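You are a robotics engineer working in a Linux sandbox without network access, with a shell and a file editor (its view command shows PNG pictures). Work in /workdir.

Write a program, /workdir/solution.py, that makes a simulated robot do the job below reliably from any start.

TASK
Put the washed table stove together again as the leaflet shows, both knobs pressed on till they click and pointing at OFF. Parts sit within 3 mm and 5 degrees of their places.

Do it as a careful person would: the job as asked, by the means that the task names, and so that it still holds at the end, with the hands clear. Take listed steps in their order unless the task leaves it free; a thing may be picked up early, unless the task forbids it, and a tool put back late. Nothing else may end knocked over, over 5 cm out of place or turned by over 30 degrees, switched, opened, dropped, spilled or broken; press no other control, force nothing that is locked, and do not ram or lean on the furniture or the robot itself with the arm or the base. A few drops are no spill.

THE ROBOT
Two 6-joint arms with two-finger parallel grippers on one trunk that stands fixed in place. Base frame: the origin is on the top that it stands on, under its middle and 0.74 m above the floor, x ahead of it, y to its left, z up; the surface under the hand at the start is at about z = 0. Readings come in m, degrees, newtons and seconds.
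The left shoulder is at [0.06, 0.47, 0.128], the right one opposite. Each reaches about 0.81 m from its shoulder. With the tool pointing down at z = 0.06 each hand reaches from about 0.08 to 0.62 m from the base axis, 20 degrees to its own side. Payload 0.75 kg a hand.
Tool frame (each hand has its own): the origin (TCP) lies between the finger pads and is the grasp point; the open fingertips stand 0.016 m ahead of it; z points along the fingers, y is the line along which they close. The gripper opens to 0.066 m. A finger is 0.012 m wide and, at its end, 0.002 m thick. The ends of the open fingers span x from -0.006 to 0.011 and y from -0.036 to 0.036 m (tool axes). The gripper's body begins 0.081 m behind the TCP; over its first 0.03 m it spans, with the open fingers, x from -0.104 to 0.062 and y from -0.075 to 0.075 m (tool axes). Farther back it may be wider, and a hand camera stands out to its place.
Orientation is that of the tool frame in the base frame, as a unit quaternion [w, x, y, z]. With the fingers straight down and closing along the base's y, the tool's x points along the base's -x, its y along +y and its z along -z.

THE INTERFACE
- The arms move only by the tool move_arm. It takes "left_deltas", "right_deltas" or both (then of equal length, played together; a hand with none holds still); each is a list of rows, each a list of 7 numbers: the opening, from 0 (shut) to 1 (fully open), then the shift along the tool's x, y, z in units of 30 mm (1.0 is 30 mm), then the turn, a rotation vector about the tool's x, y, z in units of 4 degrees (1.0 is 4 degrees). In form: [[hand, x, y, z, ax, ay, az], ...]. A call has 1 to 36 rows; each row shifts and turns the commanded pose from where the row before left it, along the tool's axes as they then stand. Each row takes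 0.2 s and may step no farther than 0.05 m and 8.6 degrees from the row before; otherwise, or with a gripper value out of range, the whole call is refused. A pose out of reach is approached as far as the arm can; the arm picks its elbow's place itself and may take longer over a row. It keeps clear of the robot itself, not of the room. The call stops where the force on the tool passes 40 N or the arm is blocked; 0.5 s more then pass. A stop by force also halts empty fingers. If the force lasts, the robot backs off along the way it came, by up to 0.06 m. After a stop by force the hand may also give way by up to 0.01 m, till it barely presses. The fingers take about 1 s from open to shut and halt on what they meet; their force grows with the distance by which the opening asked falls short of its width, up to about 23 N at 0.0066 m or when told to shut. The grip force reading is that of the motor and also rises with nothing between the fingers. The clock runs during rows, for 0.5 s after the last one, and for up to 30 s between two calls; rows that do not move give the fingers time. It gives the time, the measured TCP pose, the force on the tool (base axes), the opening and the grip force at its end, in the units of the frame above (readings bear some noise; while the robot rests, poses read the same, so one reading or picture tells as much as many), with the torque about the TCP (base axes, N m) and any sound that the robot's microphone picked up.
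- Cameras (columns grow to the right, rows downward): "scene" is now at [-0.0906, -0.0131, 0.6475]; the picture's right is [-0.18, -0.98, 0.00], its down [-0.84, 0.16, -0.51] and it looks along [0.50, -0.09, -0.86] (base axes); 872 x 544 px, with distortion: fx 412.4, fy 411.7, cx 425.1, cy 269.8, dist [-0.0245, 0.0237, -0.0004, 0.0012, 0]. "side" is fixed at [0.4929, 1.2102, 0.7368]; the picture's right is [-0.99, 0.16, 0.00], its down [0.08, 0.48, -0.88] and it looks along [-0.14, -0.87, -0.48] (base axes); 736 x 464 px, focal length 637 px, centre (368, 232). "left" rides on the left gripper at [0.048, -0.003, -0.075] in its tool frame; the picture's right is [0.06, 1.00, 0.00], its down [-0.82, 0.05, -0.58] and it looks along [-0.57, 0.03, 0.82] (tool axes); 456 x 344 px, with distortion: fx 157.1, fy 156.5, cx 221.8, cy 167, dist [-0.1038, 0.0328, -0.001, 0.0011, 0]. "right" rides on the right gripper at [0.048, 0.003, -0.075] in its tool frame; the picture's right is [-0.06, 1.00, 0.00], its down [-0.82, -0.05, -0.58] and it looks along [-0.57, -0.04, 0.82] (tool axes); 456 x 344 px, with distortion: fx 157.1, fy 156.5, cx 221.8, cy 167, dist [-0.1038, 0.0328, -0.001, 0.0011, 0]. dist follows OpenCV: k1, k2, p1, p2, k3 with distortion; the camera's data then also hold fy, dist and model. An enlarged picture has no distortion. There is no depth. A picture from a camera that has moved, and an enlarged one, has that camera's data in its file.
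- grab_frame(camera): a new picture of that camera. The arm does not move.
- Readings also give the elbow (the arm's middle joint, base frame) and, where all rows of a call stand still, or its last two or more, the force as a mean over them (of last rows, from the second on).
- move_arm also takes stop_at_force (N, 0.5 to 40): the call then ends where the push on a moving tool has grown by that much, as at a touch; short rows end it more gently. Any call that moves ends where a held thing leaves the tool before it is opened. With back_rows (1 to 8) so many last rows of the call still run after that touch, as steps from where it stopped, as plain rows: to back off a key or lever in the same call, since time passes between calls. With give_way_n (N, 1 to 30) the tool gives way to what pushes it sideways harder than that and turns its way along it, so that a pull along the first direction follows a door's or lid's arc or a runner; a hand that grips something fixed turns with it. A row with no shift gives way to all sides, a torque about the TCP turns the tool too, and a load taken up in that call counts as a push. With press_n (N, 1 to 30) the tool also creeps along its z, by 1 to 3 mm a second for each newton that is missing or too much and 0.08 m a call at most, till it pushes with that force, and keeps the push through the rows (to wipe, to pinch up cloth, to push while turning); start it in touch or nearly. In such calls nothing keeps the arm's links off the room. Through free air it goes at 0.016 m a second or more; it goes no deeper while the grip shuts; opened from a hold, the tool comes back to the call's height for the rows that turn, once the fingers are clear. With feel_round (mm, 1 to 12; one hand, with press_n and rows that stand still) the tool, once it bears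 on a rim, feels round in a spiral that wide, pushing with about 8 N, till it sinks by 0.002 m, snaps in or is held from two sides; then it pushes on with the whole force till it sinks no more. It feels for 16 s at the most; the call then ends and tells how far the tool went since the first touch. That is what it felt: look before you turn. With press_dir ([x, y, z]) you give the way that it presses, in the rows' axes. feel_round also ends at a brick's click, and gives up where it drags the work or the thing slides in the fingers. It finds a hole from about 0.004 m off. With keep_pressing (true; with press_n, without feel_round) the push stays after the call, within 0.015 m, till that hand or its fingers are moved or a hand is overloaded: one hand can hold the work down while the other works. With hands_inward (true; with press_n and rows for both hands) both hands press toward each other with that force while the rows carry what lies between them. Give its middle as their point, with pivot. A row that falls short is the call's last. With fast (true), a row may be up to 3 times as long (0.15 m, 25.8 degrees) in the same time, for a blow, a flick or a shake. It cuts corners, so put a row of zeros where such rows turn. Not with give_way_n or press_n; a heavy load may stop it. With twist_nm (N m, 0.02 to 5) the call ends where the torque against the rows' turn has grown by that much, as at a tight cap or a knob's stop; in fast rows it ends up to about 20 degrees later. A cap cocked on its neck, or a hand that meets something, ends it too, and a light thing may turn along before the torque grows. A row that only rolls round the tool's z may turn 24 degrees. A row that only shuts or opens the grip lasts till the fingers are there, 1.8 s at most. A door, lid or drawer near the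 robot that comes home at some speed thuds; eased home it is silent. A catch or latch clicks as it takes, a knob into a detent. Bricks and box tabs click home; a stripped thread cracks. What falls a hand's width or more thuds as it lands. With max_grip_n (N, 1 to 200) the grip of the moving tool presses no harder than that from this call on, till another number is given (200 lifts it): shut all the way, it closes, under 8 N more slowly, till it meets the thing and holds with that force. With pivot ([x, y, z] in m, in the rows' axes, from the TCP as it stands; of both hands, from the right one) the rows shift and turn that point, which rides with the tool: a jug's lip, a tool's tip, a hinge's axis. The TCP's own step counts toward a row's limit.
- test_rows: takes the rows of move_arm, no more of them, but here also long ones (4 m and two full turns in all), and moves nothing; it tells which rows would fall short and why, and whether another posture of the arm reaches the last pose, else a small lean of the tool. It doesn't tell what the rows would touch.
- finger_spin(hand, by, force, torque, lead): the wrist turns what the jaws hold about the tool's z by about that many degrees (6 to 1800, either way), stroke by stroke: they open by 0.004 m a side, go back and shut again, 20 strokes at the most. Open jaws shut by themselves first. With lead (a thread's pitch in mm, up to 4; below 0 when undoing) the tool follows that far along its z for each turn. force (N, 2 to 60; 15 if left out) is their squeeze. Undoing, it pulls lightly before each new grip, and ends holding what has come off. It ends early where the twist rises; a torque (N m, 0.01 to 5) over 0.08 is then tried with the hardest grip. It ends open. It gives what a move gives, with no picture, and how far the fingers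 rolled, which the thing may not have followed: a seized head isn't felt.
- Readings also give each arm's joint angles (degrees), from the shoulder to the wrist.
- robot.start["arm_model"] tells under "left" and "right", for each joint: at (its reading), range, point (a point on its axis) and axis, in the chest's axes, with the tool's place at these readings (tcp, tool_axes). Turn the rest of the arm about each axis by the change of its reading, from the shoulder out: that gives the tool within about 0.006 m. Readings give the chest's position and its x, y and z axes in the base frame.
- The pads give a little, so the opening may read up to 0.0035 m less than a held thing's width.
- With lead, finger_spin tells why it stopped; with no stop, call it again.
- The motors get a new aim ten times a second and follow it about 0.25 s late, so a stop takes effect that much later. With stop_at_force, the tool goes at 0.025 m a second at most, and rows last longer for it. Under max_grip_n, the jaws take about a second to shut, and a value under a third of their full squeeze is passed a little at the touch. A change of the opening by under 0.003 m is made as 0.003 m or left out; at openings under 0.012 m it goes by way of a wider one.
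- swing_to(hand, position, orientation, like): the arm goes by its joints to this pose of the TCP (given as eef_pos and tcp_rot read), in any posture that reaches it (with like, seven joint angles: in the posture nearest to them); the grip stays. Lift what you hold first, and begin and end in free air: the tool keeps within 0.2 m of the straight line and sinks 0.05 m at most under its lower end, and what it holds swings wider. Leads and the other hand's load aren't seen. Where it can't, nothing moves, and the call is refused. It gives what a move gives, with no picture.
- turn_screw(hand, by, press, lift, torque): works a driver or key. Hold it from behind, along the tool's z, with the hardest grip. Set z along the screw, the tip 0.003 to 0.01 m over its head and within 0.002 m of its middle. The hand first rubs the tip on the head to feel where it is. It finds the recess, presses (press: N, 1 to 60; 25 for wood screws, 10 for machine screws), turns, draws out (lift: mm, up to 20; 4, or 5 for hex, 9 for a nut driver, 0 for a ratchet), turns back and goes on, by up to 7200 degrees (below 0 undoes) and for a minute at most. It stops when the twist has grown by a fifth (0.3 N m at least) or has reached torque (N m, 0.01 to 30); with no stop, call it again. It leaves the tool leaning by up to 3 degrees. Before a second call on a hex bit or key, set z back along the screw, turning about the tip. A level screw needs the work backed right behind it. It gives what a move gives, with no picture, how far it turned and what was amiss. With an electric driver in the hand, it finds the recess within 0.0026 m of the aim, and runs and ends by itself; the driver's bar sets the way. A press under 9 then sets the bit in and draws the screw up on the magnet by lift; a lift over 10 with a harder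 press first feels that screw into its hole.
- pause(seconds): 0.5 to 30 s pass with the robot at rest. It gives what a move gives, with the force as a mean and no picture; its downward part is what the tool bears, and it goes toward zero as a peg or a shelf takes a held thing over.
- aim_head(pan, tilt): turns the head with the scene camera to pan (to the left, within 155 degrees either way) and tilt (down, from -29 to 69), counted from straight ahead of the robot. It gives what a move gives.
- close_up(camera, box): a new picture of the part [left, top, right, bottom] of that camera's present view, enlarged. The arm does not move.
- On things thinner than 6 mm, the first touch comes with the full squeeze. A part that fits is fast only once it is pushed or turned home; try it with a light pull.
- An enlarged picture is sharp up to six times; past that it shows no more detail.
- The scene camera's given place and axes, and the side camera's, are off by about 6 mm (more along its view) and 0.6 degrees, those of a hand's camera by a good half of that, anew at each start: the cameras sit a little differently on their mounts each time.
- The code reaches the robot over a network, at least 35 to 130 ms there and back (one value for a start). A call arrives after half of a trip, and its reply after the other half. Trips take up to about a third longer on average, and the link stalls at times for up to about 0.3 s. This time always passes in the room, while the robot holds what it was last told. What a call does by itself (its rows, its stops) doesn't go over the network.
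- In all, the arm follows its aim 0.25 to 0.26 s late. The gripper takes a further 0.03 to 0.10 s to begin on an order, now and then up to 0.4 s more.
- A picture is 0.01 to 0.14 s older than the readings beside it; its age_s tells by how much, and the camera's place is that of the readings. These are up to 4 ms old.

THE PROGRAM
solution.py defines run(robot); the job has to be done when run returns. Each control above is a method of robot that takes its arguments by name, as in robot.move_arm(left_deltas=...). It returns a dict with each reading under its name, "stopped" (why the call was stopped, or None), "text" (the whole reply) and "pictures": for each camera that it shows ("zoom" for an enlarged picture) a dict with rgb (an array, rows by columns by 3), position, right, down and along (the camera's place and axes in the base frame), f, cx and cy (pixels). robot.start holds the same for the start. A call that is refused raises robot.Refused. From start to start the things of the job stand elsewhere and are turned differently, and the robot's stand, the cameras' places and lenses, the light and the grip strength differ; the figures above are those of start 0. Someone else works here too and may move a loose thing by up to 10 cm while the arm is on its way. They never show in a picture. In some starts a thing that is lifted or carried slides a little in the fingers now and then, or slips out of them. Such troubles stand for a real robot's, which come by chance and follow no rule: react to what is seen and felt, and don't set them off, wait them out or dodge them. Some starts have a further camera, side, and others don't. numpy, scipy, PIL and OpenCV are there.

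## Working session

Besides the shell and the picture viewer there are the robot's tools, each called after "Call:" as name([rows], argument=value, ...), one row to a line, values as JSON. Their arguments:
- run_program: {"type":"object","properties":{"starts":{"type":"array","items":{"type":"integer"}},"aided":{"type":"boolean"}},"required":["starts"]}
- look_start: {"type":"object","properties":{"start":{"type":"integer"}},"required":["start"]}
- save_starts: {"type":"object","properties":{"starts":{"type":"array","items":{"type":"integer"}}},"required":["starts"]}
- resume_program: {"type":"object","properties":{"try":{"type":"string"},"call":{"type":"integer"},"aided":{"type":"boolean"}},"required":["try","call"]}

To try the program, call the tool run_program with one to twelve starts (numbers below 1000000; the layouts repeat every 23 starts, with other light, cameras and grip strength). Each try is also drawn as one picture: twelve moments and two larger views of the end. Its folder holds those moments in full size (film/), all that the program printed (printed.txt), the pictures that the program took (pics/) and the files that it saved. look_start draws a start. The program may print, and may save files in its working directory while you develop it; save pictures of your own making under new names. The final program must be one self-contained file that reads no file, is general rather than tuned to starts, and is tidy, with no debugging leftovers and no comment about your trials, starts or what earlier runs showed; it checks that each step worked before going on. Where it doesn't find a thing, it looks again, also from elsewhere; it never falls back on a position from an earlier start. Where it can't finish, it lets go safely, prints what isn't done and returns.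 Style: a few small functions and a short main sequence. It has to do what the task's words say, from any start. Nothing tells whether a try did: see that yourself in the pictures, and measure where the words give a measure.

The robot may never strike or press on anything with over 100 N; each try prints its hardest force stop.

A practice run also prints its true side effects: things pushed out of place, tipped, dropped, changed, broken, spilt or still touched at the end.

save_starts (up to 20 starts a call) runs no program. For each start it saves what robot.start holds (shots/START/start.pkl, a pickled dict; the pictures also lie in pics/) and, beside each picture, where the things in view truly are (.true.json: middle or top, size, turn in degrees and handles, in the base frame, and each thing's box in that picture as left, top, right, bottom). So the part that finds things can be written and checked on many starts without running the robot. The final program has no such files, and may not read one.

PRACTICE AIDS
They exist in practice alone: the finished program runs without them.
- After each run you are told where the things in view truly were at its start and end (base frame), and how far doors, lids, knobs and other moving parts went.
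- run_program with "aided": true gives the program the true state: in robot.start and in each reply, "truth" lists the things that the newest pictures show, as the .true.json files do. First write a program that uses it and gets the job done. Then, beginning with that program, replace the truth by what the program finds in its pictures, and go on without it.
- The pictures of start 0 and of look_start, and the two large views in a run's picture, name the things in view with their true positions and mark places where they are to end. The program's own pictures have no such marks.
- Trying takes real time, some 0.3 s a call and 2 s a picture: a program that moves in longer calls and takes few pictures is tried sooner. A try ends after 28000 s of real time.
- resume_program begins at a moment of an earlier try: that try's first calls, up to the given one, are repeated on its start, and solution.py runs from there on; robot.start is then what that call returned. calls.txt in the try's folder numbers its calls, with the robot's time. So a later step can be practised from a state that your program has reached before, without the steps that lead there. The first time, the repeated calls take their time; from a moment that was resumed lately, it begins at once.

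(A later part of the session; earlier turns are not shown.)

Call:
run_program(starts=[48,39,52,53,54,55,56,57], aided=true)

```text
start 48: the program ran to its end; ended at 635 s after 346 calls; force stops 5, the hardest at 40 N; side effects: none; picture: runs/019_start48/film.png
truly, at the start (base frame, m): table stove middle [0.308, -0.048, 0.04], turned -91.0 degrees; drip dish middle [-0.005, 0.147, 0.007], turned -40.0 degrees; large burner crown middle [0.203, 0.411, 0.011], turned 138.0 degrees; large flame cap middle [0.396, 0.41, 0.005], turned -176.0 degrees; pan stand middle [0.381, 0.261, 0.025], turned -95.0 degrees; knob bezel middle [0.183, 0.266, 0.004], turned -114.0 degrees; drip dish middle [0.174, -0.328, 0.007], turned 94.0 degrees; small burner crown middle [0.482, -0.427, 0.011], turned -6.0 degrees; small flame cap middle [0.33, -0.527, 0.005], turned -68.0 degrees; pan stand middle [0.367, -0.335, 0.025], turned -176.0 degrees; knob bezel middle [0.548, -0.273, 0.004], turned 173.0 degrees; stove knob middle [0.534, 0.308, 0.014], turned 78.0 degrees; stove knob middle [0.552, -0.444, 0.014], turned -11.0 degrees; leaflet middle [0.59, -0.003, 0.133], turned -93.0 degrees
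truly, at the end (base frame, m): table stove middle [0.308, -0.048, 0.04], turned -91.0 degrees; drip dish middle [-0.007, 0.113, 0.007], turned -25.0 degrees; large burner crown middle [0.192, 0.416, 0.011], turned 154.0 degrees; large flame cap middle [0.288, 0.435, 0.005], turned -35.0 degrees; pan stand middle [0.381, 0.261, 0.025], turned -95.0 degrees; knob bezel middle [0.169, 0.287, 0.004], turned -116.0 degrees; drip dish middle [0.174, -0.328, 0.007], turned 94.0 degrees; small burner crown middle [0.482, -0.427, 0.011], turned -6.0 degrees; small flame cap middle [0.33, -0.527, 0.005], turned -68.0 degrees; pan stand middle [0.367, -0.335, 0.025], turned -176.0 degrees; knob bezel middle [0.548, -0.273, 0.004], turned 173.0 degrees; stove knob middle [0.727, 0.267, 0.018], turned 80.0 degrees; stove knob middle [0.552, -0.444, 0.014], turned -11.0 degrees; lamp lens middle [0.419, 0.555, 0.038], turned -90.0 degrees; thumb nut middle [0.249, 0.515, 0.009], turned -90.0 degrees; thumb nut middle [0.189, 0.515, 0.009], turned -90.0 degrees

start 39: the program ran to its end; ended at 568 s after 329 calls; force stops 2, the hardest at 40 N; side effects: none; picture: runs/019_start39/film.png
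truly, at the start (base frame, m): table stove middle [0.362, -0.1, 0.04], turned -90.0 degrees; drip dish middle [0.27, 0.192, 0.007], turned -176.0 degrees; large burner crown middle [0.09, 0.306, 0.011], turned 37.0 degrees; large flame cap middle [0.347, 0.337, 0.005], turned 130.0 degrees; pan stand middle [0.43, 0.197, 0.025], turned -88.0 degrees; knob bezel middle [0.629, 0.338, 0.004], turned -167.0 degrees; drip dish middle [0.252, -0.372, 0.007], turned -85.0 degrees; small burner crown middle [0.144, -0.338, 0.011], turned 89.0 degrees; small flame cap middle [0.18, -0.592, 0.005], turned 135.0 degrees; pan stand middle [0.432, -0.408, 0.025], turned -76.0 degrees; knob bezel middle [0.612, -0.41, 0.004], turned 61.0 degrees; stove knob middle [0.476, 0.334, 0.014], turned -76.0 degrees; stove knob middle [0.62, -0.532, 0.014], turned -75.0 degrees; thumb nut middle [0.299, 0.465, 0.009], turned -90.0 degrees; thumb nut middle [0.239, 0.465, 0.009], turned -90.0 degrees; lamp lens middle [0.469, 0.505, 0.038], turned -90.0 degrees
truly, at the end (base frame, m): table stove middle [0.362, -0.1, 0.04], turned -90.0 degrees; drip dish middle [0.298, 0.215, 0.007], turned 143.0 degrees; large burner crown middle [0.092, 0.359, 0.011], turned 37.0 degrees; large flame cap middle [0.356, 0.392, 0.005], turned 129.0 degrees; pan stand middle [0.43, 0.197, 0.025], turned -88.0 degrees; knob bezel middle [0.655, 0.258, 0.004], turned -169.0 degrees; drip dish middle [0.252, -0.372, 0.007], turned -85.0 degrees; small burner crown middle [0.144, -0.338, 0.011], turned 89.0 degrees; small flame cap middle [0.18, -0.592, 0.005], turned 135.0 degrees; pan stand middle [0.432, -0.408, 0.025], turned -76.0 degrees; knob bezel middle [0.612, -0.41, 0.004], turned 61.0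 degrees; stove knob middle [0.587, 0.365, 0.018], turned -74.0 degrees; stove knob middle [0.62, -0.532, 0.014], turned -75.0 degrees; thumb nut middle [0.299, 0.465, 0.009], turned -90.0 degrees; thumb nut middle [0.239, 0.465, 0.009], turned -90.0 degrees; lamp lens middle [0.469, 0.505, 0.038], turned -90.0 degrees

start 52: the program ran to its end; ended at 488 s after 269 calls; force stops 5, the hardest at 47 N; side effects: none; picture: runs/019_start52/film.png
truly, at the start (base frame, m): table stove middle [0.217, -0.207, 0.04], turned -179.0 degrees; drip dish middle [0.326, 0.01, 0.007], turned 3.0 degrees; large burner crown middle [0.149, 0.188, 0.011], turned 165.0 degrees; large flame cap middle [0.626, 0.283, 0.005], turned 97.0 degrees; pan stand middle [0.604, 0.136, 0.025], turned -19.0 degrees; knob bezel middle [0.376, 0.161, 0.004], turned 40.0 degrees; drip dish middle [0.231, -0.466, 0.007], turned -161.0 degrees; small burner crown middle [0.284, -0.637, 0.011], turned 168.0 degrees; small flame cap middle [0.61, -0.573, 0.005], turned -72.0 degrees; pan stand middle [0.408, -0.501, 0.025], turned -72.0 degrees; knob bezel middle [0.438, -0.706, 0.004], turned 56.0 degrees; stove knob middle [0.29, 0.21, 0.014], turned -98.0 degrees; stove knob middle [0.51, -0.373, 0.014], turned 81.0 degrees; lamp lens middle [0.469, 0.405, 0.038], turned -90.0 degrees; carbon cartridge middle [0.484, 0.545, 0.02], turned -90.0 degrees; fan guard middle [0.304, 0.51, 0.011], turned -90.0 degrees
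truly, at the end (base frame, m): table stove middle [0.217, -0.211, 0.04], turned -180.0 degrees; drip dish middle [0.331, 0.001, 0.007], turned 2.0 degrees; large burner crown middle [0.149, 0.188, 0.011], turned 165.0 degrees; large flame cap middle [0.626, 0.283, 0.005], turned 97.0 degrees; pan stand middle [0.604, 0.136, 0.025], turned -19.0 degrees; knob bezel middle [0.376, 0.161, 0.004], turned 40.0 degrees; drip dish middle [0.231, -0.466, 0.007], turned -161.0 degrees; small burner crown middle [0.284, -0.637, 0.011], turned 168.0 degrees; small flame cap middle [0.61, -0.573, 0.005], turned -72.0 degrees; pan stand middle [0.408, -0.501, 0.025], turned -72.0 degrees; knob bezel middle [0.438, -0.706, 0.004], turned 56.0 degrees; stove knob middle [0.29, 0.21, 0.014], turned -98.0 degrees; stove knob middle [0.51, -0.373, 0.014], turned 81.0 degrees; lamp lens middle [0.469, 0.405, 0.038], turned -90.0 degrees; thumb nut middle [0.299, 0.365, 0.009], turned -90.0 degrees; thumb nut middle [0.239, 0.365, 0.009], turned -90.0 degrees

start 53: the program ran to its end; ended at 563 s after 317 calls; force stops 4, the hardest at 40 N; side effects: none; picture: runs/019_start53/film.png
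truly, at the start (base frame, m): table stove middle [0.308, -0.09, 0.04], turned -90.0 degrees; drip dish middle [0.202, 0.2, 0.007], turned 177.0 degrees; large burner crown middle [0.052, 0.222, 0.011], turned 53.0 degrees; large flame cap middle [0.211, 0.373, 0.005], turned -30.0 degrees; pan stand middle [0.358, 0.22, 0.025], turned -96.0 degrees; knob bezel middle [0.377, 0.365, 0.004], turned 97.0 degrees; drip dish middle [0.046, -0.303, 0.007], turned -172.0 degrees; small burner crown middle [0.281, -0.334, 0.011], turned -99.0 degrees; small flame cap middle [0.311, -0.544, 0.005], turned 166.0 degrees; pan stand middle [0.398, -0.375, 0.025], turned -90.0 degrees; knob bezel middle [0.534, -0.505, 0.004], turned 99.0 degrees; stove knob middle [0.637, 0.232, 0.014], turned 91.0 degrees; stove knob middle [0.55, -0.604, 0.014], turned 29.0 degrees; lamp lens middle [0.419, 0.505, 0.038], turned -90.0 degrees; thumb nut middle [0.249, 0.465, 0.009], turned -90.0 degrees; carbon cartridge middle [0.434, 0.645, 0.02], turned -90.0 degrees
truly, at the end (base frame, m): table stove middle [0.308, -0.09, 0.04], turned -90.0 degrees; drip dish middle [0.2, 0.216, 0.007], turned 167.0 degrees; large burner crown middle [0.002, 0.167, 0.011], turned 64.0 degrees; large flame cap middle [0.175, 0.389, 0.005], turned -18.0 degrees; pan stand middle [0.358, 0.22, 0.025], turned -96.0 degrees; knob bezel middle [0.296, 0.385, 0.004], turned 57.0 degrees; drip dish middle [0.046, -0.303, 0.007], turned -172.0 degrees; small burner crown middle [0.281, -0.334, 0.011], turned -99.0 degrees; small flame cap middle [0.311, -0.544, 0.005], turned 166.0 degrees; pan stand middle [0.398, -0.375, 0.025], turned -90.0 degrees; knob bezel middle [0.534, -0.505, 0.004], turned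 99.0 degrees; stove knob middle [0.637, 0.232, 0.014], turned 91.0 degrees; stove knob middle [0.55, -0.604, 0.014], turned 29.0 degrees; lamp lens middle [0.419, 0.505, 0.038], turned -90.0 degrees; thumb nut middle [0.249, 0.465, 0.009], turned -90.0 degrees; thumb nut middle [0.189, 0.465, 0.009], turned -90.0 degrees

start 54: the program ran to its end; ended at 562 s after 327 calls; force stops 4, the hardest at 41 N; side effects: none; picture: runs/019_start54/film.png
truly, at the start (base frame, m): table stove middle [0.314, -0.03, 0.04], turned 94.0 degrees; drip dish middle [0.232, 0.243, 0.007], turned -94.0 degrees; large burner crown middle [0.199, 0.363, 0.011], turned 43.0 degrees; large flame cap middle [0.371, 0.333, 0.005], turned 177.0 degrees; pan stand middle [0.516, 0.274, 0.025], turned 96.0 degrees; knob bezel middle [0.378, 0.459, 0.004], turned 105.0 degrees; drip dish middle [0.212, -0.367, 0.007], turned 123.0 degrees; small burner crown middle [0.231, -0.534, 0.011], turned -78.0 degrees; small flame cap middle [0.534, -0.434, 0.005], turned -48.0 degrees; pan stand middle [0.384, -0.33, 0.025], turned -90.0 degrees; knob bezel middle [0.409, -0.469, 0.004], turned 146.0 degrees; stove knob middle [0.501, 0.486, 0.014], turned -123.0 degrees; stove knob middle [0.431, -0.552, 0.014], turned -68.0 degrees; lamp lens middle [0.419, 0.555, 0.038], turned -90.0 degrees; thumb nut middle [0.249, 0.515, 0.009], turned -90.0 degrees; thumb nut middle [0.189, 0.515, 0.009], turned -90.0 degrees
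truly, at the end (base frame, m): table stove middle [0.314, -0.03, 0.04], turned 94.0 degrees; drip dish middle [0.227, 0.265, 0.007], turned -102.0 degrees; large burner crown middle [0.171, 0.385, 0.011], turned 43.0 degrees; large flame cap middle [0.253, 0.4, 0.005], turned -58.0 degrees; pan stand middle [0.516, 0.274, 0.025], turned 96.0 degrees; knob bezel middle [0.394, 0.486, 0.004], turned -50.0 degrees; drip dish middle [0.212, -0.367, 0.007], turned 123.0 degrees; small burner crown middle [0.231, -0.534, 0.011], turned -78.0 degrees; small flame cap middle [0.534, -0.434, 0.005], turned -48.0 degrees; pan stand middle [0.384, -0.33, 0.025], turned -90.0 degrees; knob bezel middle [0.409, -0.469, 0.004], turned 146.0 degrees; stove knob middle [0.561, 0.416, 0.013], turned 166.0 degrees; stove knob middle [0.431, -0.552, 0.014], turned -68.0 degrees; lamp lens middle [0.419, 0.557, 0.038], turned -92.0 degrees; thumb nut middle [0.249, 0.515, 0.009], turned -90.0 degrees; thumb nut middle [0.189, 0.515, 0.009], turned -90.0 degrees

start 55: the program ran to its end; ended at 482 s after 284 calls; force stops 2, the hardest at 40 N; side effects: none; picture: runs/019_start55/film.png
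truly, at the start (base frame, m): table stove middle [0.308, -0.04, 0.04], turned -90.0 degrees; drip dish middle [0.215, 0.282, 0.007], turned -125.0 degrees; large burner crown middle [0.043, 0.247, 0.011], turned 107.0 degrees; large flame cap middle [0.479, 0.451, 0.005], turned 66.0 degrees; pan stand middle [0.403, 0.257, 0.025], turned 77.0 degrees; knob bezel middle [0.064, 0.336, 0.004], turned -152.0 degrees; drip dish middle [0.04, -0.281, 0.007], turned 33.0 degrees; small burner crown middle [0.255, -0.386, 0.011], turned 131.0 degrees; small flame cap middle [0.558, -0.415, 0.005], turned 93.0 degrees; pan stand middle [0.383, -0.348, 0.025], turned -93.0 degrees; knob bezel middle [0.444, -0.506, 0.004], turned -8.0 degrees; stove knob middle [0.611, 0.253, 0.014], turned -49.0 degrees; stove knob middle [0.35, -0.573, 0.014], turned 3.0 degrees; lamp lens middle [0.419, 0.555, 0.038], turned -90.0 degrees; thumb nut middle [0.249, 0.515, 0.009], turned -90.0 degrees; thumb nut middle [0.189, 0.515, 0.009], turned -90.0 degrees
truly, at the end (base frame, m): table stove middle [0.308, -0.04, 0.04], turned -90.0 degrees; drip dish middle [0.21, 0.294, 0.007], turned -134.0 degrees; large burner crown middle [0.041, 0.283, 0.011], turned 105.0 degrees; large flame cap middle [0.566, 0.359, 0.005], turned 23.0 degrees; pan stand middle [0.421, 0.346, 0.025], turned 76.0 degrees; knob bezel middle [0.064, 0.336, 0.004], turned -152.0 degrees; drip dish middle [0.04, -0.281, 0.007], turned 33.0 degrees; small burner crown middle [0.255, -0.386, 0.011], turned 131.0 degrees; small flame cap middle [0.558, -0.415, 0.005], turned 93.0 degrees; pan stand middle [0.383, -0.348, 0.025], turned -93.0 degrees; knob bezel middle [0.444, -0.506, 0.004], turned -8.0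 degrees; stove knob middle [0.611, 0.253, 0.014], turned -49.0 degrees; stove knob middle [0.35, -0.573, 0.014], turned 3.0 degrees; lamp lens middle [0.419, 0.555, 0.038], turned -90.0 degrees; thumb nut middle [0.249, 0.515, 0.009], turned -90.0 degrees; thumb nut middle [0.189, 0.515, 0.009], turned -90.0 degrees

start 56: the program ran to its end; ended at 526 s after 311 calls; force stops 2, the hardest at 40 N; side effects: fu nut1 was pushed out of place; picture: runs/019_start56/film.png
truly, at the start (base frame, m): table stove middle [0.37, -0.094, 0.04], turned -86.0 degrees; drip dish middle [0.153, 0.261, 0.007], turned -130.0 degrees; large burner crown middle [0.08, 0.129, 0.011], turned -66.0 degrees; large flame cap middle [0.399, 0.348, 0.005], turned 5.0 degrees; pan stand middle [0.394, 0.217, 0.025], turned -82.0 degrees; knob bezel middle [0.308, 0.381, 0.004], turned -129.0 degrees; drip dish middle [0.231, -0.384, 0.007], turned -103.0 degrees; small burner crown middle [0.126, -0.105, 0.011], turned 79.0 degrees; small flame cap middle [0.186, -0.493, 0.005], turned 83.0 degrees; pan stand middle [0.444, -0.406, 0.025], turned 175.0 degrees; knob bezel middle [0.421, -0.603, 0.004], turned -89.0 degrees; stove knob middle [0.547, 0.238, 0.014], turned 159.0 degrees; stove knob middle [0.562, -0.572, 0.014], turned -159.0 degrees; lamp lens middle [0.469, 0.505, 0.038], turned -90.0 degrees; thumb nut middle [0.299, 0.465, 0.009], turned -90.0 degrees; thumb nut middle [0.239, 0.465, 0.009], turned -90.0 degrees
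truly, at the end (base frame, m): table stove middle [0.37, -0.094, 0.04], turned -86.0 degrees; drip dish middle [0.155, 0.272, 0.007], turned -139.0 degrees; large burner crown middle [0.064, 0.193, 0.011], turned -71.0 degrees; large flame cap middle [0.325, 0.462, 0.005], turned 32.0 degrees; pan stand middle [0.394, 0.217, 0.025], turned -82.0 degrees; knob bezel middle [0.252, 0.433, 0.004], turned -145.0 degrees; drip dish middle [0.231, -0.384, 0.007], turned -103.0 degrees; small burner crown middle [0.124, -0.088, 0.011], turned 88.0 degrees; small flame cap middle [0.186, -0.493, 0.005], turned 83.0 degrees; pan stand middle [0.444, -0.406, 0.025], turned 175.0 degrees; knob bezel middle [0.421, -0.603, 0.004], turned -89.0 degrees; stove knob middle [0.547, 0.238, 0.014], turned 159.0 degrees; stove knob middle [0.562, -0.572, 0.014], turned -159.0 degrees; thumb nut middle [0.281, 0.472, 0.009], turned -43.0 degrees; thumb nut middle [0.239, 0.466, 0.009], turned -90.0 degrees; lamp lens middle [0.469, 0.505, 0.038], turned -90.0 degrees

start 57: the program ran to its end; ended at 256 s after 157 calls; force stops 3, the hardest at 47 N; side effects: none; picture: runs/019_start57/film.png
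truly, at the start (base frame, m): table stove middle [0.297, -0.117, 0.04], turned 175.0 degrees; drip dish middle [0.075, 0.122, 0.007], turned -83.0 degrees; large burner crown middle [0.306, 0.356, 0.011], turned 153.0 degrees; large flame cap middle [0.401, 0.334, 0.005], turned 144.0 degrees; pan stand middle [0.436, 0.193, 0.025], turned 176.0 degrees; knob bezel middle [0.251, 0.175, 0.004], turned 76.0 degrees; drip dish middle [0.215, -0.458, 0.007], turned -15.0 degrees; small burner crown middle [0.352, -0.577, 0.011], turned -59.0 degrees; small flame cap middle [0.527, -0.321, 0.005], turned 61.0 degrees; pan stand middle [0.387, -0.398, 0.025], turned -108.0 degrees; knob bezel middle [0.241, -0.57, 0.004], turned 178.0 degrees; stove knob middle [0.617, 0.217, 0.014], turned -31.0 degrees; stove knob middle [0.544, -0.462, 0.014], turned 151.0 degrees; lamp lens middle [0.469, 0.505, 0.038], turned -90.0 degrees; thumb nut middle [0.299, 0.465, 0.009], turned -90.0 degrees; thumb nut middle [0.239, 0.465, 0.009], turned -90.0 degrees
truly, at the end (base frame, m): table stove middle [0.297, -0.117, 0.04], turned 175.0 degrees; drip dish middle [0.075, 0.122, 0.007], turned -83.0 degrees; large burner crown middle [0.306, 0.356, 0.011], turned 153.0 degrees; large flame cap middle [0.401, 0.334, 0.005], turned 144.0 degrees; pan stand middle [0.436, 0.193, 0.025], turned 176.0 degrees; knob bezel middle [0.251, 0.175, 0.004], turned 76.0 degrees; drip dish middle [0.215, -0.458, 0.007], turned -15.0 degrees; small burner crown middle [0.352, -0.577, 0.011], turned -59.0 degrees; small flame cap middle [0.527, -0.321, 0.005], turned 61.0 degrees; pan stand middle [0.387, -0.398, 0.025], turned -108.0 degrees; knob bezel middle [0.241, -0.57, 0.004], turned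 178.0 degrees; stove knob middle [0.617, 0.217, 0.014], turned -31.0 degrees; stove knob middle [0.544, -0.462, 0.014], turned 151.0 degrees; leaflet middle [0.651, -0.052, 0.133], turned -92.0 degrees
```

```bash
cd /workdir && ls && wc -l src/* && cat seg.sh && ./seg.sh 019 57 0 160 | cut -c1-220 | head -150
```

```text
V.pkl
V2.pkl
__pycache__
a1.py
a10.py
a11.py
a12.py
a13.py
a14.py
a15.py
a16.py
a17.py
a18.py
a19.py
a2.py
a20.py
a21.py
a22.py
a23.py
a24.py
a25.py
a26.py
a27.py
a28.py
a29.py
a3.py
a30.py
a31.py
a32.py
a33.py
a34.py
a35.py
a36.py
a37.py
a38.py
a39.py
a4.py
a40.py
a41.py
a42.py
a43.py
a44.py
a45.py
a46.py
a47.py
a48.py
a5.py
a6.py
a7.py
a8.py
a9.py
ba.py
ba2.py
ba3.py
build.sh
dev.py
ev.py
heads.pkl
kin.py
lib.py
m.py
pics
rec.py
rep.sh
runs
seg.sh
sh.py
sh2.py
shots
solution.py
src
src_old1
src_old2
src_old3
start0
t1.py
t2.py
t3.py
t4.py
t5.py
t6.py
t7.py
t8.py
t9.py
trace.py
v
vis0.py
  109 src/10_geometry.py
  121 src/20_shapes.py
  117 src/25_things.py
  157 src/30_view.py
  195 src/40_arm.py
  124 src/50_bench.py
   84 src/60_plan.py
  184 src/70_skills.py
  139 src/80_survey.py
   68 src/90_main.py
 1298 total
#!/bin/bash
# seg.sh NNN start from to
grep -v '^$' /workdir/runs/$1_start$2/printed.txt | awk -v a=$3 -v b=$4 '{ if (match($0,/^\[[0-9]+\]/)) n=substr($0,2,RLENGTH-2)+0; if(n>=a && n<=b) print}' | cut -c1-185
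[12]   fit stove 0.86 728 [-0.6  0.2 -0.4  0.1  0.1  0.0] at [305 -97  -1] 174.7
[14]   fit stove 0.85 725 [-2.6  4.2  1.6  0.5  0.2 -0.0] at [ 306 -101    1] 174.6
[16]   fit stove 0.85 722 [ 4.6 -1.2 -2.6 -0.2 -0.2 -0.0] at [300 -95  -4] 174.6
[18]   fit stove 0.84 715 [-4.7  3.3  0.0  0.5  0.2  0.2] at [ 308 -101   -1] 174.8
[20]   fit stove 0.84 670 [ 1.0 -3.6 -3.5 -0.2 -0.1  0.2] at [303 -93  -4] 174.8
[24]   fit stove 0.86 728 [-0.0  0.3 -0.0  0.0  0.0  0.0] at [ 297 -103    0] 174.7
[56]   see pan stand 0.82 614 at [ 435  193    0] err [-0.8 -0.5 -0.5] tilt 0.2/0 yaw -0.2
[58]   see pan stand 0.73 548 at [ 387 -398    0] err [-0.2  0.0 -0.7] tilt 0.0/0 yaw -0.2
[60]   see pan stand 0.26 133 at [ 426   61    0] err [ -10.3 -132.2   -0.7] tilt 0.2/0 yaw -0.2
[62]   see drip dish 0.74 314 at [  75  121    0] err [-0.5 -0.7 -0.4] tilt 0.0/0
[64]   see drip dish 0.80 304 at [ 214 -458    0] err [-0.6  0.3  0.3] tilt 0.1/0
[66]   see drip dish 0.38 141 at [305 608  -1] err [229.6 486.4  -1.0] tilt 0.3/0
[68]   see drip dish 0.25 93 at [ 322  590    0] err [246.9 468.2  -0.5] tilt 0.1/0
[70]   see stove knob 0.86 115 at [ 544 -461    0] err [-0.3  0.5  0.1] tilt 0.1/0 yaw 3.4
[72]   see stove knob 0.92 135 at [ 615  217    1] err [-1.8 -0.2  0.6] tilt 0.0/0 yaw -0.9
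[74]   see stove knob 0.41 60 at [640 -27   0] err [  23.3 -243.5   -0.1] tilt 0.1/0 yaw 79.9
[76]   see stove knob 0.22 34 at [-12 -27   0] err [-629.2 -244.2    0.1] tilt 0.1/0 yaw -44.2
[78]   see large flame cap 0.81 93 at [ 400  334    0] err [-1.2 -0.3  0.3] tilt 0.3/0
[80]   see large flame cap 0.30 35 at [ 308  359    0] err [-92.8  24.6   0.2] tilt 0.3/0
[82]   see large flame cap 0.13 15 at [ 247  171    0] err [-154.4 -163.1   -0.2] tilt 0.0/0
[84]   see large burner crown 0.59 99 at [ 304  355    0] err [-2.1 -0.9  0.1] tilt 0.0/0
[86]   see large burner crown 0.26 44 at [ 305  604    0] err [ -1.3 248.0  -0.0] tilt 0.1/0
[88]   see large burner crown 0.25 42 at [ 377 -152   60] err [  71.4 -508.5   59.8] tilt 0.1/0
[90]   see small flame cap 0.80 78 at [ 526 -321    1] err [-1.4  0.3  0.5] tilt 0.3/0
[92]   see small flame cap 0.55 54 at [ 201 -138   60] err [-326.2  183.1   59.9] tilt 0.1/0
[94]   see small flame cap 0.44 43 at [ 389 -156   60] err [-137.5  165.0   60.0] tilt 0.1/0
[96]   see small burner crown 0.77 104 at [ 351 -577    0] err [-0.8  0.1 -0.1] tilt 0.1/0
[98]   see small burner crown 0.30 42 at [ 196 -137   60] err [-156.3  440.1   59.9] tilt 0.0/0
[100]   see small burner crown 0.30 40 at [ 301  608    0] err [ -50.6 1185.1   -0.2] tilt 0.0/0
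[102]   see knob bezel 0.78 91 at [ 241 -570    0] err [-0.1 -0.4  0.2] tilt 0.2/0
[104]   see knob bezel 0.88 104 at [ 250  175    0] err [-0.7 -0.5  0.1] tilt 0.2/0
[106]   see knob bezel 0.35 41 at [312 601  -1] err [ 60.6 425.5  -0.0] tilt 0.0/0
[108]   see knob bezel 0.35 40 at [ 625 -167    0] err [ 373.9 -341.7    0.3] tilt 0.1/0
[110] SURVEY missing [] corner [ 775.0 -690.0] cpu 48
[112]   fingers 0.59 [-1.2 -1.9  4.6  0.1 -0.1  0.3]
[113]   calib left 1 [ 0.8  0.1  0.1 -2.1  0.3 -3.8] [-1.2 -1.5 -0.0  0.0 -0.0  0.1] res [ 0.0  0.0  0.0  0.0  0.0  0.0]
[115]   fingers 0.65 [  3.7  -3.2 -11.0  -0.1   0.0  -1.3]
[116]   calib left 2 [ 2.9 -0.0 -1.5 -2.1  2.1 -1.8] [-15.2  -9.9   0.6   0.1  -0.1   1.3] res [ 0.5  0.9  0.4  0.1  0.1  0.2]
[118]   fingers 0.43 [ 0.2  5.4  2.9 -0.2  0.1  0.4]
[119]   calib left 3 [ 0.6 -0.2 -1.3 -2.0  2.0 -5.1] [-3.1 -1.1  0.7  0.1 -0.0  0.3] res [ 5.8  1.5  0.6  0.1  0.1  0.2]
[122]   fingers 0.51 [-3.4  2.2  4.1 -0.3  0.2 -0.1]
[123]   calib right 1 [-1.3  0.1  0.0  0.5  2.6  0.2] [ 2.1  1.3  0.2 -0.0  0.0  0.1] res [ 0.0  0.0  0.0  0.0  0.0  0.0]
[125]   fingers 0.58 [-0.0  0.0 -0.0 -0.0  0.1 -0.0]
[126]   calib right 2 [-1.3  0.1 -0.0  0.6  2.7  0.1] [ 2.1  1.6  0.1 -0.0  0.0  0.1] res [ 0.1  0.1  0.1  0.0  0.1  0.0]
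[128]   fingers 0.54 [ 0.0 -0.0 -0.1 -0.1 -0.0 -0.1]
[129]   calib right 3 [-0.9 -0.1  0.3  0.6  2.6  0.7] [ 4.8  0.0  0.1 -0.0  0.0  0.3] res [ 0.4  0.6  0.2  0.1  0.1  0.1]
solution.py:1410: RuntimeWarning: invalid value encountered in multiply
  costs=grasp_costs(bench,part,part.pose,part.kind.turns); move=best_move(bench,part,costs,costs*0,part.pose); arm=move.arm
[133]   approach stove knob 0.91*/0.90 [-8.8  1.9 -1.1  0.3  0.3  0.4] at [609 223  -1] err [-8.2  6.0 -0.5] tilt 0.3/0 yaw -0.6 
[133] skip stove knob moved
[144] !! [] stopped in row 23 (left hand): the force on the tool passed its limit at 40 N (the readings are from after the stop); the commanded pose is now the measured one
[144] skip stove knob the left arm was held up (stopped in row 23 (left hand): the force on the tool passed its limit at 40 N (the readings are from after the stop); the commanded pose 
[155] !! [] stopped in row 26 (left hand): the force on the tool passed its limit at 47 N (the readings are from after the stop); the commanded pose is now the measured one
[155] skip small burner crown the left arm was held up (stopped in row 26 (left hand): the force on the tool passed its limit at 47 N (the readings are from after the stop); the command
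[157] !! [] stopped in row 3 (left hand): the force on the tool passed its limit at 40 N (the readings are from after the stop); the commanded pose is now the measured one
[157] END real 476 cpu 83
```

```bash
cd /workdir && cat src/40_arm*
```

```text
# ---------------------------------------------------------------- arms

UPPER_ARM, FOREARM, HAND, STRETCH = (0.06, 0.0, 0.3), 0.3, 0.1997, 0.588
CRUISE, HOVER = 0.13, 55
NECK, EYE = np.array([-0.16, 0.0, 0.717]), (0.0, -0.025, 0.096)
JOINT_LOW = np.array([-170, -95, 27, -100, 12, -170])
JOINT_HIGH = np.array([170, 66, 165, 100, 120, 170])


def reachable(q):
    return np.all((q > JOINT_LOW - 8) & (q < JOINT_HIGH + 6))


def balls(*axes, radius):
    centres = grid(*map(np.atleast_1d, axes))
    return np.column_stack([centres, np.full(len(centres), radius)]) * MM


UPPER_BALLS = balls(-60, 0, np.linspace(-240, 0, 9), radius=28)
FOREARM_BALLS = balls(0, 0, np.linspace(-300, 0, 10), radius=38)
HAND_BALLS = np.vstack([balls([-22, 0, 22], np.linspace(-63, 63, 6), [-93, -113], radius=16),
                        balls([-92, -68, -45, 48], [-14, 14], [-93, -113], radius=16), balls(50, 0, -84, radius=15),
                        balls(-90, 0, -122, radius=38), balls(0, 0, [-140, -170, -200], radius=42)])


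class Arm:
    """One arm: its kinematics as calibrated against the stove, its moves and its camera."""

    def __init__(self, robot, side):
        self.robot, self.side = robot, side
        self.shoulder = np.array([0.06, 0.47 if side == "left" else -0.47, 0.128])
        self.lens = robot.start["pictures"][side]
        self.offsets, self.origin = np.zeros(6), np.eye(4)
        self.bias, self.way, self.opening = np.zeros(6), np.zeros(6), OPEN
        self.load = self.hold = None
        self.read(robot.start)
        self.command = self.joints
        self.mount = inv(self.forward(self.joints)) @ camera_pose(self.lens)

    def links(self, q):
        """The frames of the elbow, the wrist and the tool."""
        elbow = shift(*self.shoulder) @ turn("z", q[0]) @ turn("y", q[1]) @ shift(*UPPER_ARM)
        wrist = elbow @ turn("y", q[2]) @ shift(z=FOREARM) @ turn("z", q[3])
        return elbow, wrist, wrist @ turn("y", q[4]) @ turn("z", q[5]) @ shift(z=HAND)

    def forward(self, q):
        return self.links(q)[2]

    def inverse(self, tool):
        wrist = tool[:3, 3] - HAND * tool[:3, 2] - self.shoulder
        upper, span = norm(UPPER_ARM), norm(wrist)
        bend = np.arccos(np.clip((span ** 2 - upper ** 2 - FOREARM ** 2) / (2 * upper * FOREARM), -1, 1))
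        lift = np.arctan2(FOREARM * np.sin(bend), upper + FOREARM * np.cos(bend))
        crank = np.arctan2(UPPER_ARM[0], UPPER_ARM[2])
        q = np.degrees([np.arctan2(wrist[1], wrist[0]),
                        np.arctan2(norm(wrist[:2]), wrist[2]) - lift - crank, bend + crank])
        m = (turn("z", q[0]) @ turn("y", q[1] + q[2])).T[:3, :3] @ tool[:3, :3]
        return np.r_[q, np.degrees([np.arctan2(m[1, 2], m[0, 2]), np.arccos(np.clip(m[2, 2], -1, 1)),
                                    np.arctan2(m[2, 1], -m[2, 0])])]

    def tool_at(self, q):
        return self.origin @ self.forward(q + self.offsets)

    def joints_for(self, tool):
        return self.inverse(inv(self.origin) @ tool) - self.offsets

    @property
    def tool(self):
        return self.tool_at(self.joints)

    def entry(self, tool, least=HOVER):
        """The pose from which the tool comes in along its axis, above the low things and within reach."""
        pose = backed(tool, max((CRUISE - tool[2, 3]) / max(-tool[2, 2], 0.5) / MM, least))
        wrist = pose[:3, 3] - HAND * pose[:3, 2] - carry(self.origin, self.shoulder)[0]
        return shift(*unit(wrist) * min(STRETCH - norm(wrist), 0)) @ pose

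    def read(self, reply):
        tool = shift(*reply[self.side + "_eef_pos"])
        tool[:3, :3] = Rotation.from_quat(np.roll(reply[self.side + "_tcp_rot"], -1)).as_matrix()
        self.joints, self.width, self.reply = self.inverse(tool), reply[self.side + "_grip_width"], reply

    def rows(self, commands):
        poses = [self.forward(q) for q in (self.command, *commands)]
        steps = [untwist(inv(a) @ b) / [30, 30, 30, 4, 4, 4] for a, b in zip(poses, poses[1:])]
        return [[self.opening / OPEN, *map(float, step)] for step in steps]

    def send(self, commands):
        for first in range(0, len(commands), 36):
            batch = commands[first:first + 36]
            self.read(self.robot.move_arm(**{self.side + "_deltas": self.rows(batch)}))
            self.command = batch[-1]
            behind = norm(self.forward(self.command)[:3, 3] - self.forward(self.joints)[:3, 3])
            if self.reply["stopped"] or behind > 0.06:
                self.command, self.way = self.joints, np.zeros(6)
                raise Trouble(f"the {self.side} arm was held up ({self.reply['stopped']})")

    def aim(self, q):
        """The command that brings the joints to q: it leads by their sag and, the way they go, their friction."""
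        reach = norm(self.forward(q)[:2, 3] - self.shoulder[:2])
        sag = np.array([0, -2.1 * reach, -0.55, 0, 0.05, 0.05])
        return q + sag + self.bias + self.way * [0.11, 1.6 * reach, 0.38, 0.07, 0.18, 0.05]

    def follow(self, path, free=True):
        """Go along a path of joint angles; after a move through free air, learn what the aim lacked."""
        commands, last = [], self.joints
        for q in path:
            before, self.way = self.way, np.where(np.abs(q - last) > 0.06, np.sign(q - last), self.way)
            if not commands and np.any(before != self.way):
                commands.append(self.aim(last))
            commands.append(self.aim(q))
            last = q
        self.send(commands + [commands[-1]] * 2)
        if free:
            self.bias = np.clip(self.bias + 0.5 * (last - self.joints), -2, 2)

    def sweep(self, start, end):
        """Joint angles evenly spaced from start to end."""
        poses = np.array([self.forward(q) for q in np.linspace(start, end, 5)])
        moves = untwist(inv(poses[:-1]) @ poses[1:])
        count = 4 * max(norm(moves[:, :3], axis=1).max() / 32, norm(moves[:, 3:], axis=1).max() / 6.5)
        return list(np.linspace(start, end, int(count) + 2)[1:])

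    def line(self, start, goal, step=10):
        """Joint angles that take the tool straight from the start pose to the goal, step millimetres apart."""
        move = untwist(inv(start) @ goal)
        count = int(max(norm(move[:3]) / step, norm(move[3:]) / 4)) + 1
        return [self.joints_for(start @ twist(move * k / count)) for k in range(1, count + 1)]

    def glide(self, goal, step=10, free=True):
        path = self.line(self.tool, goal, step)
        if not all(map(reachable, path)):
            raise Trouble(f"the {self.side} arm cannot go there")
        self.follow(path, free)

    def retreat(self, goal, step=20):
        """Go toward the goal as far as the joints allow."""
        self.follow(list(itertools.takewhile(reachable, self.line(self.tool, goal, step))) or [self.joints])

    def anchor(self):
        """Make the robot's command a known one again, in free air."""
        self.bias, self.way = np.zeros(6), np.zeros(6)
        self.command = self.aim(self.joints)
        tool = self.forward(self.command)
        quaternion = np.roll(Rotation.from_matrix(tool[:3, :3]).as_quat(), 1)
        self.read(self.robot.swing_to(hand=self.side, position=tool[:3, 3].tolist(), orientation=quaternion.tolist(),
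                                      like=list(self.reply[self.side + "_joint angles"])))

    def grip(self, opening):
        self.opening = float(np.clip(opening, 0, OPEN))
        self.send([self.command] * 3)

    def look(self, points, screens=()):
        """An enlarged picture of the points from the hand's camera."""
        box = zoom_box(self.lens, carry(inv(self.tool @ self.mount), points))
        picture = self.robot.close_up(camera=self.side, box=box)["pictures"]["zoom"]
        return View(picture, self.tool @ self.mount, [(fingers(self.width), self.tool), *screens])

    def find_fingers(self):
        """Guesses of how the camera sits on the hand, each with the contrast of the open fingers' outline."""
        view = self.look(carry(self.tool, grid([-0.02, 0.02], [-0.045, 0.045], [-0.02, 0.025])))
        shape, view.screens = fingers(self.width), []
        poses = [fit(view, shape, self.tool @ shift(*offset * MM), (4, 3, 4, 0.4, 0.4, 0.4)).pose
                 for offset in grid([0], (-4, 0, 4), (-6, 0, 6))]
        return [(view.contrast(shape, pose), inv(pose) @ view.pose) for pose in poses]

    def calibrate(self, sightings):
        """Fit the joints' offsets and the place of the arm's base to pairs of joint angles and true camera poses."""
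        doubt = np.r_[1.5, 0.5, 0.7, 2.5, 1.5, 1.5, 4, 4, 1, 0.1, 0.1, 0.4]

        def misses(x):
            self.offsets, self.origin = x[:6], twist(x[6:])
            errors = untwist(np.array([self.mount @ inv(camera) @ self.tool_at(q) for q, camera in sightings]))
            return np.r_[(errors / [0.4, 0.4, 0.4, 0.15, 0.15, 0.15]).ravel(), x / doubt]

        misses(least_squares(misses, np.zeros(12), x_scale=doubt, loss="soft_l1", f_scale=2).x)


class Head:
    """The head's camera; its pose is corrected by what the stove has taught about its mount."""

    def __init__(self, robot):
        self.robot, self.lens, self.mount = robot, robot.start["pictures"]["scene"], np.eye(4)

    def look(self, points, screens=(), aside=(0, 0)):
        """An enlarged picture of the points, with the head turned past them by aside (pan, tilt)."""
        x, y, z = points.mean(0) - NECK
        pan, dip = np.degrees([np.arctan2(y, x), np.arctan2(-z, np.hypot(x, y))]) + aside
        dip = min(dip, 68.5)
        self.robot.aim_head(pan=float(pan), tilt=float(dip))
        camera = shift(*NECK) @ turn("z", pan) @ turn("y", 90 + dip) @ turn("z", -90) @ shift(*EYE)
        box = zoom_box(self.lens, carry(inv(camera), points))
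        picture = self.robot.close_up(camera="scene", box=box)["pictures"]["zoom"]
        return View(picture, camera_pose(picture) @ self.mount, screens)
```

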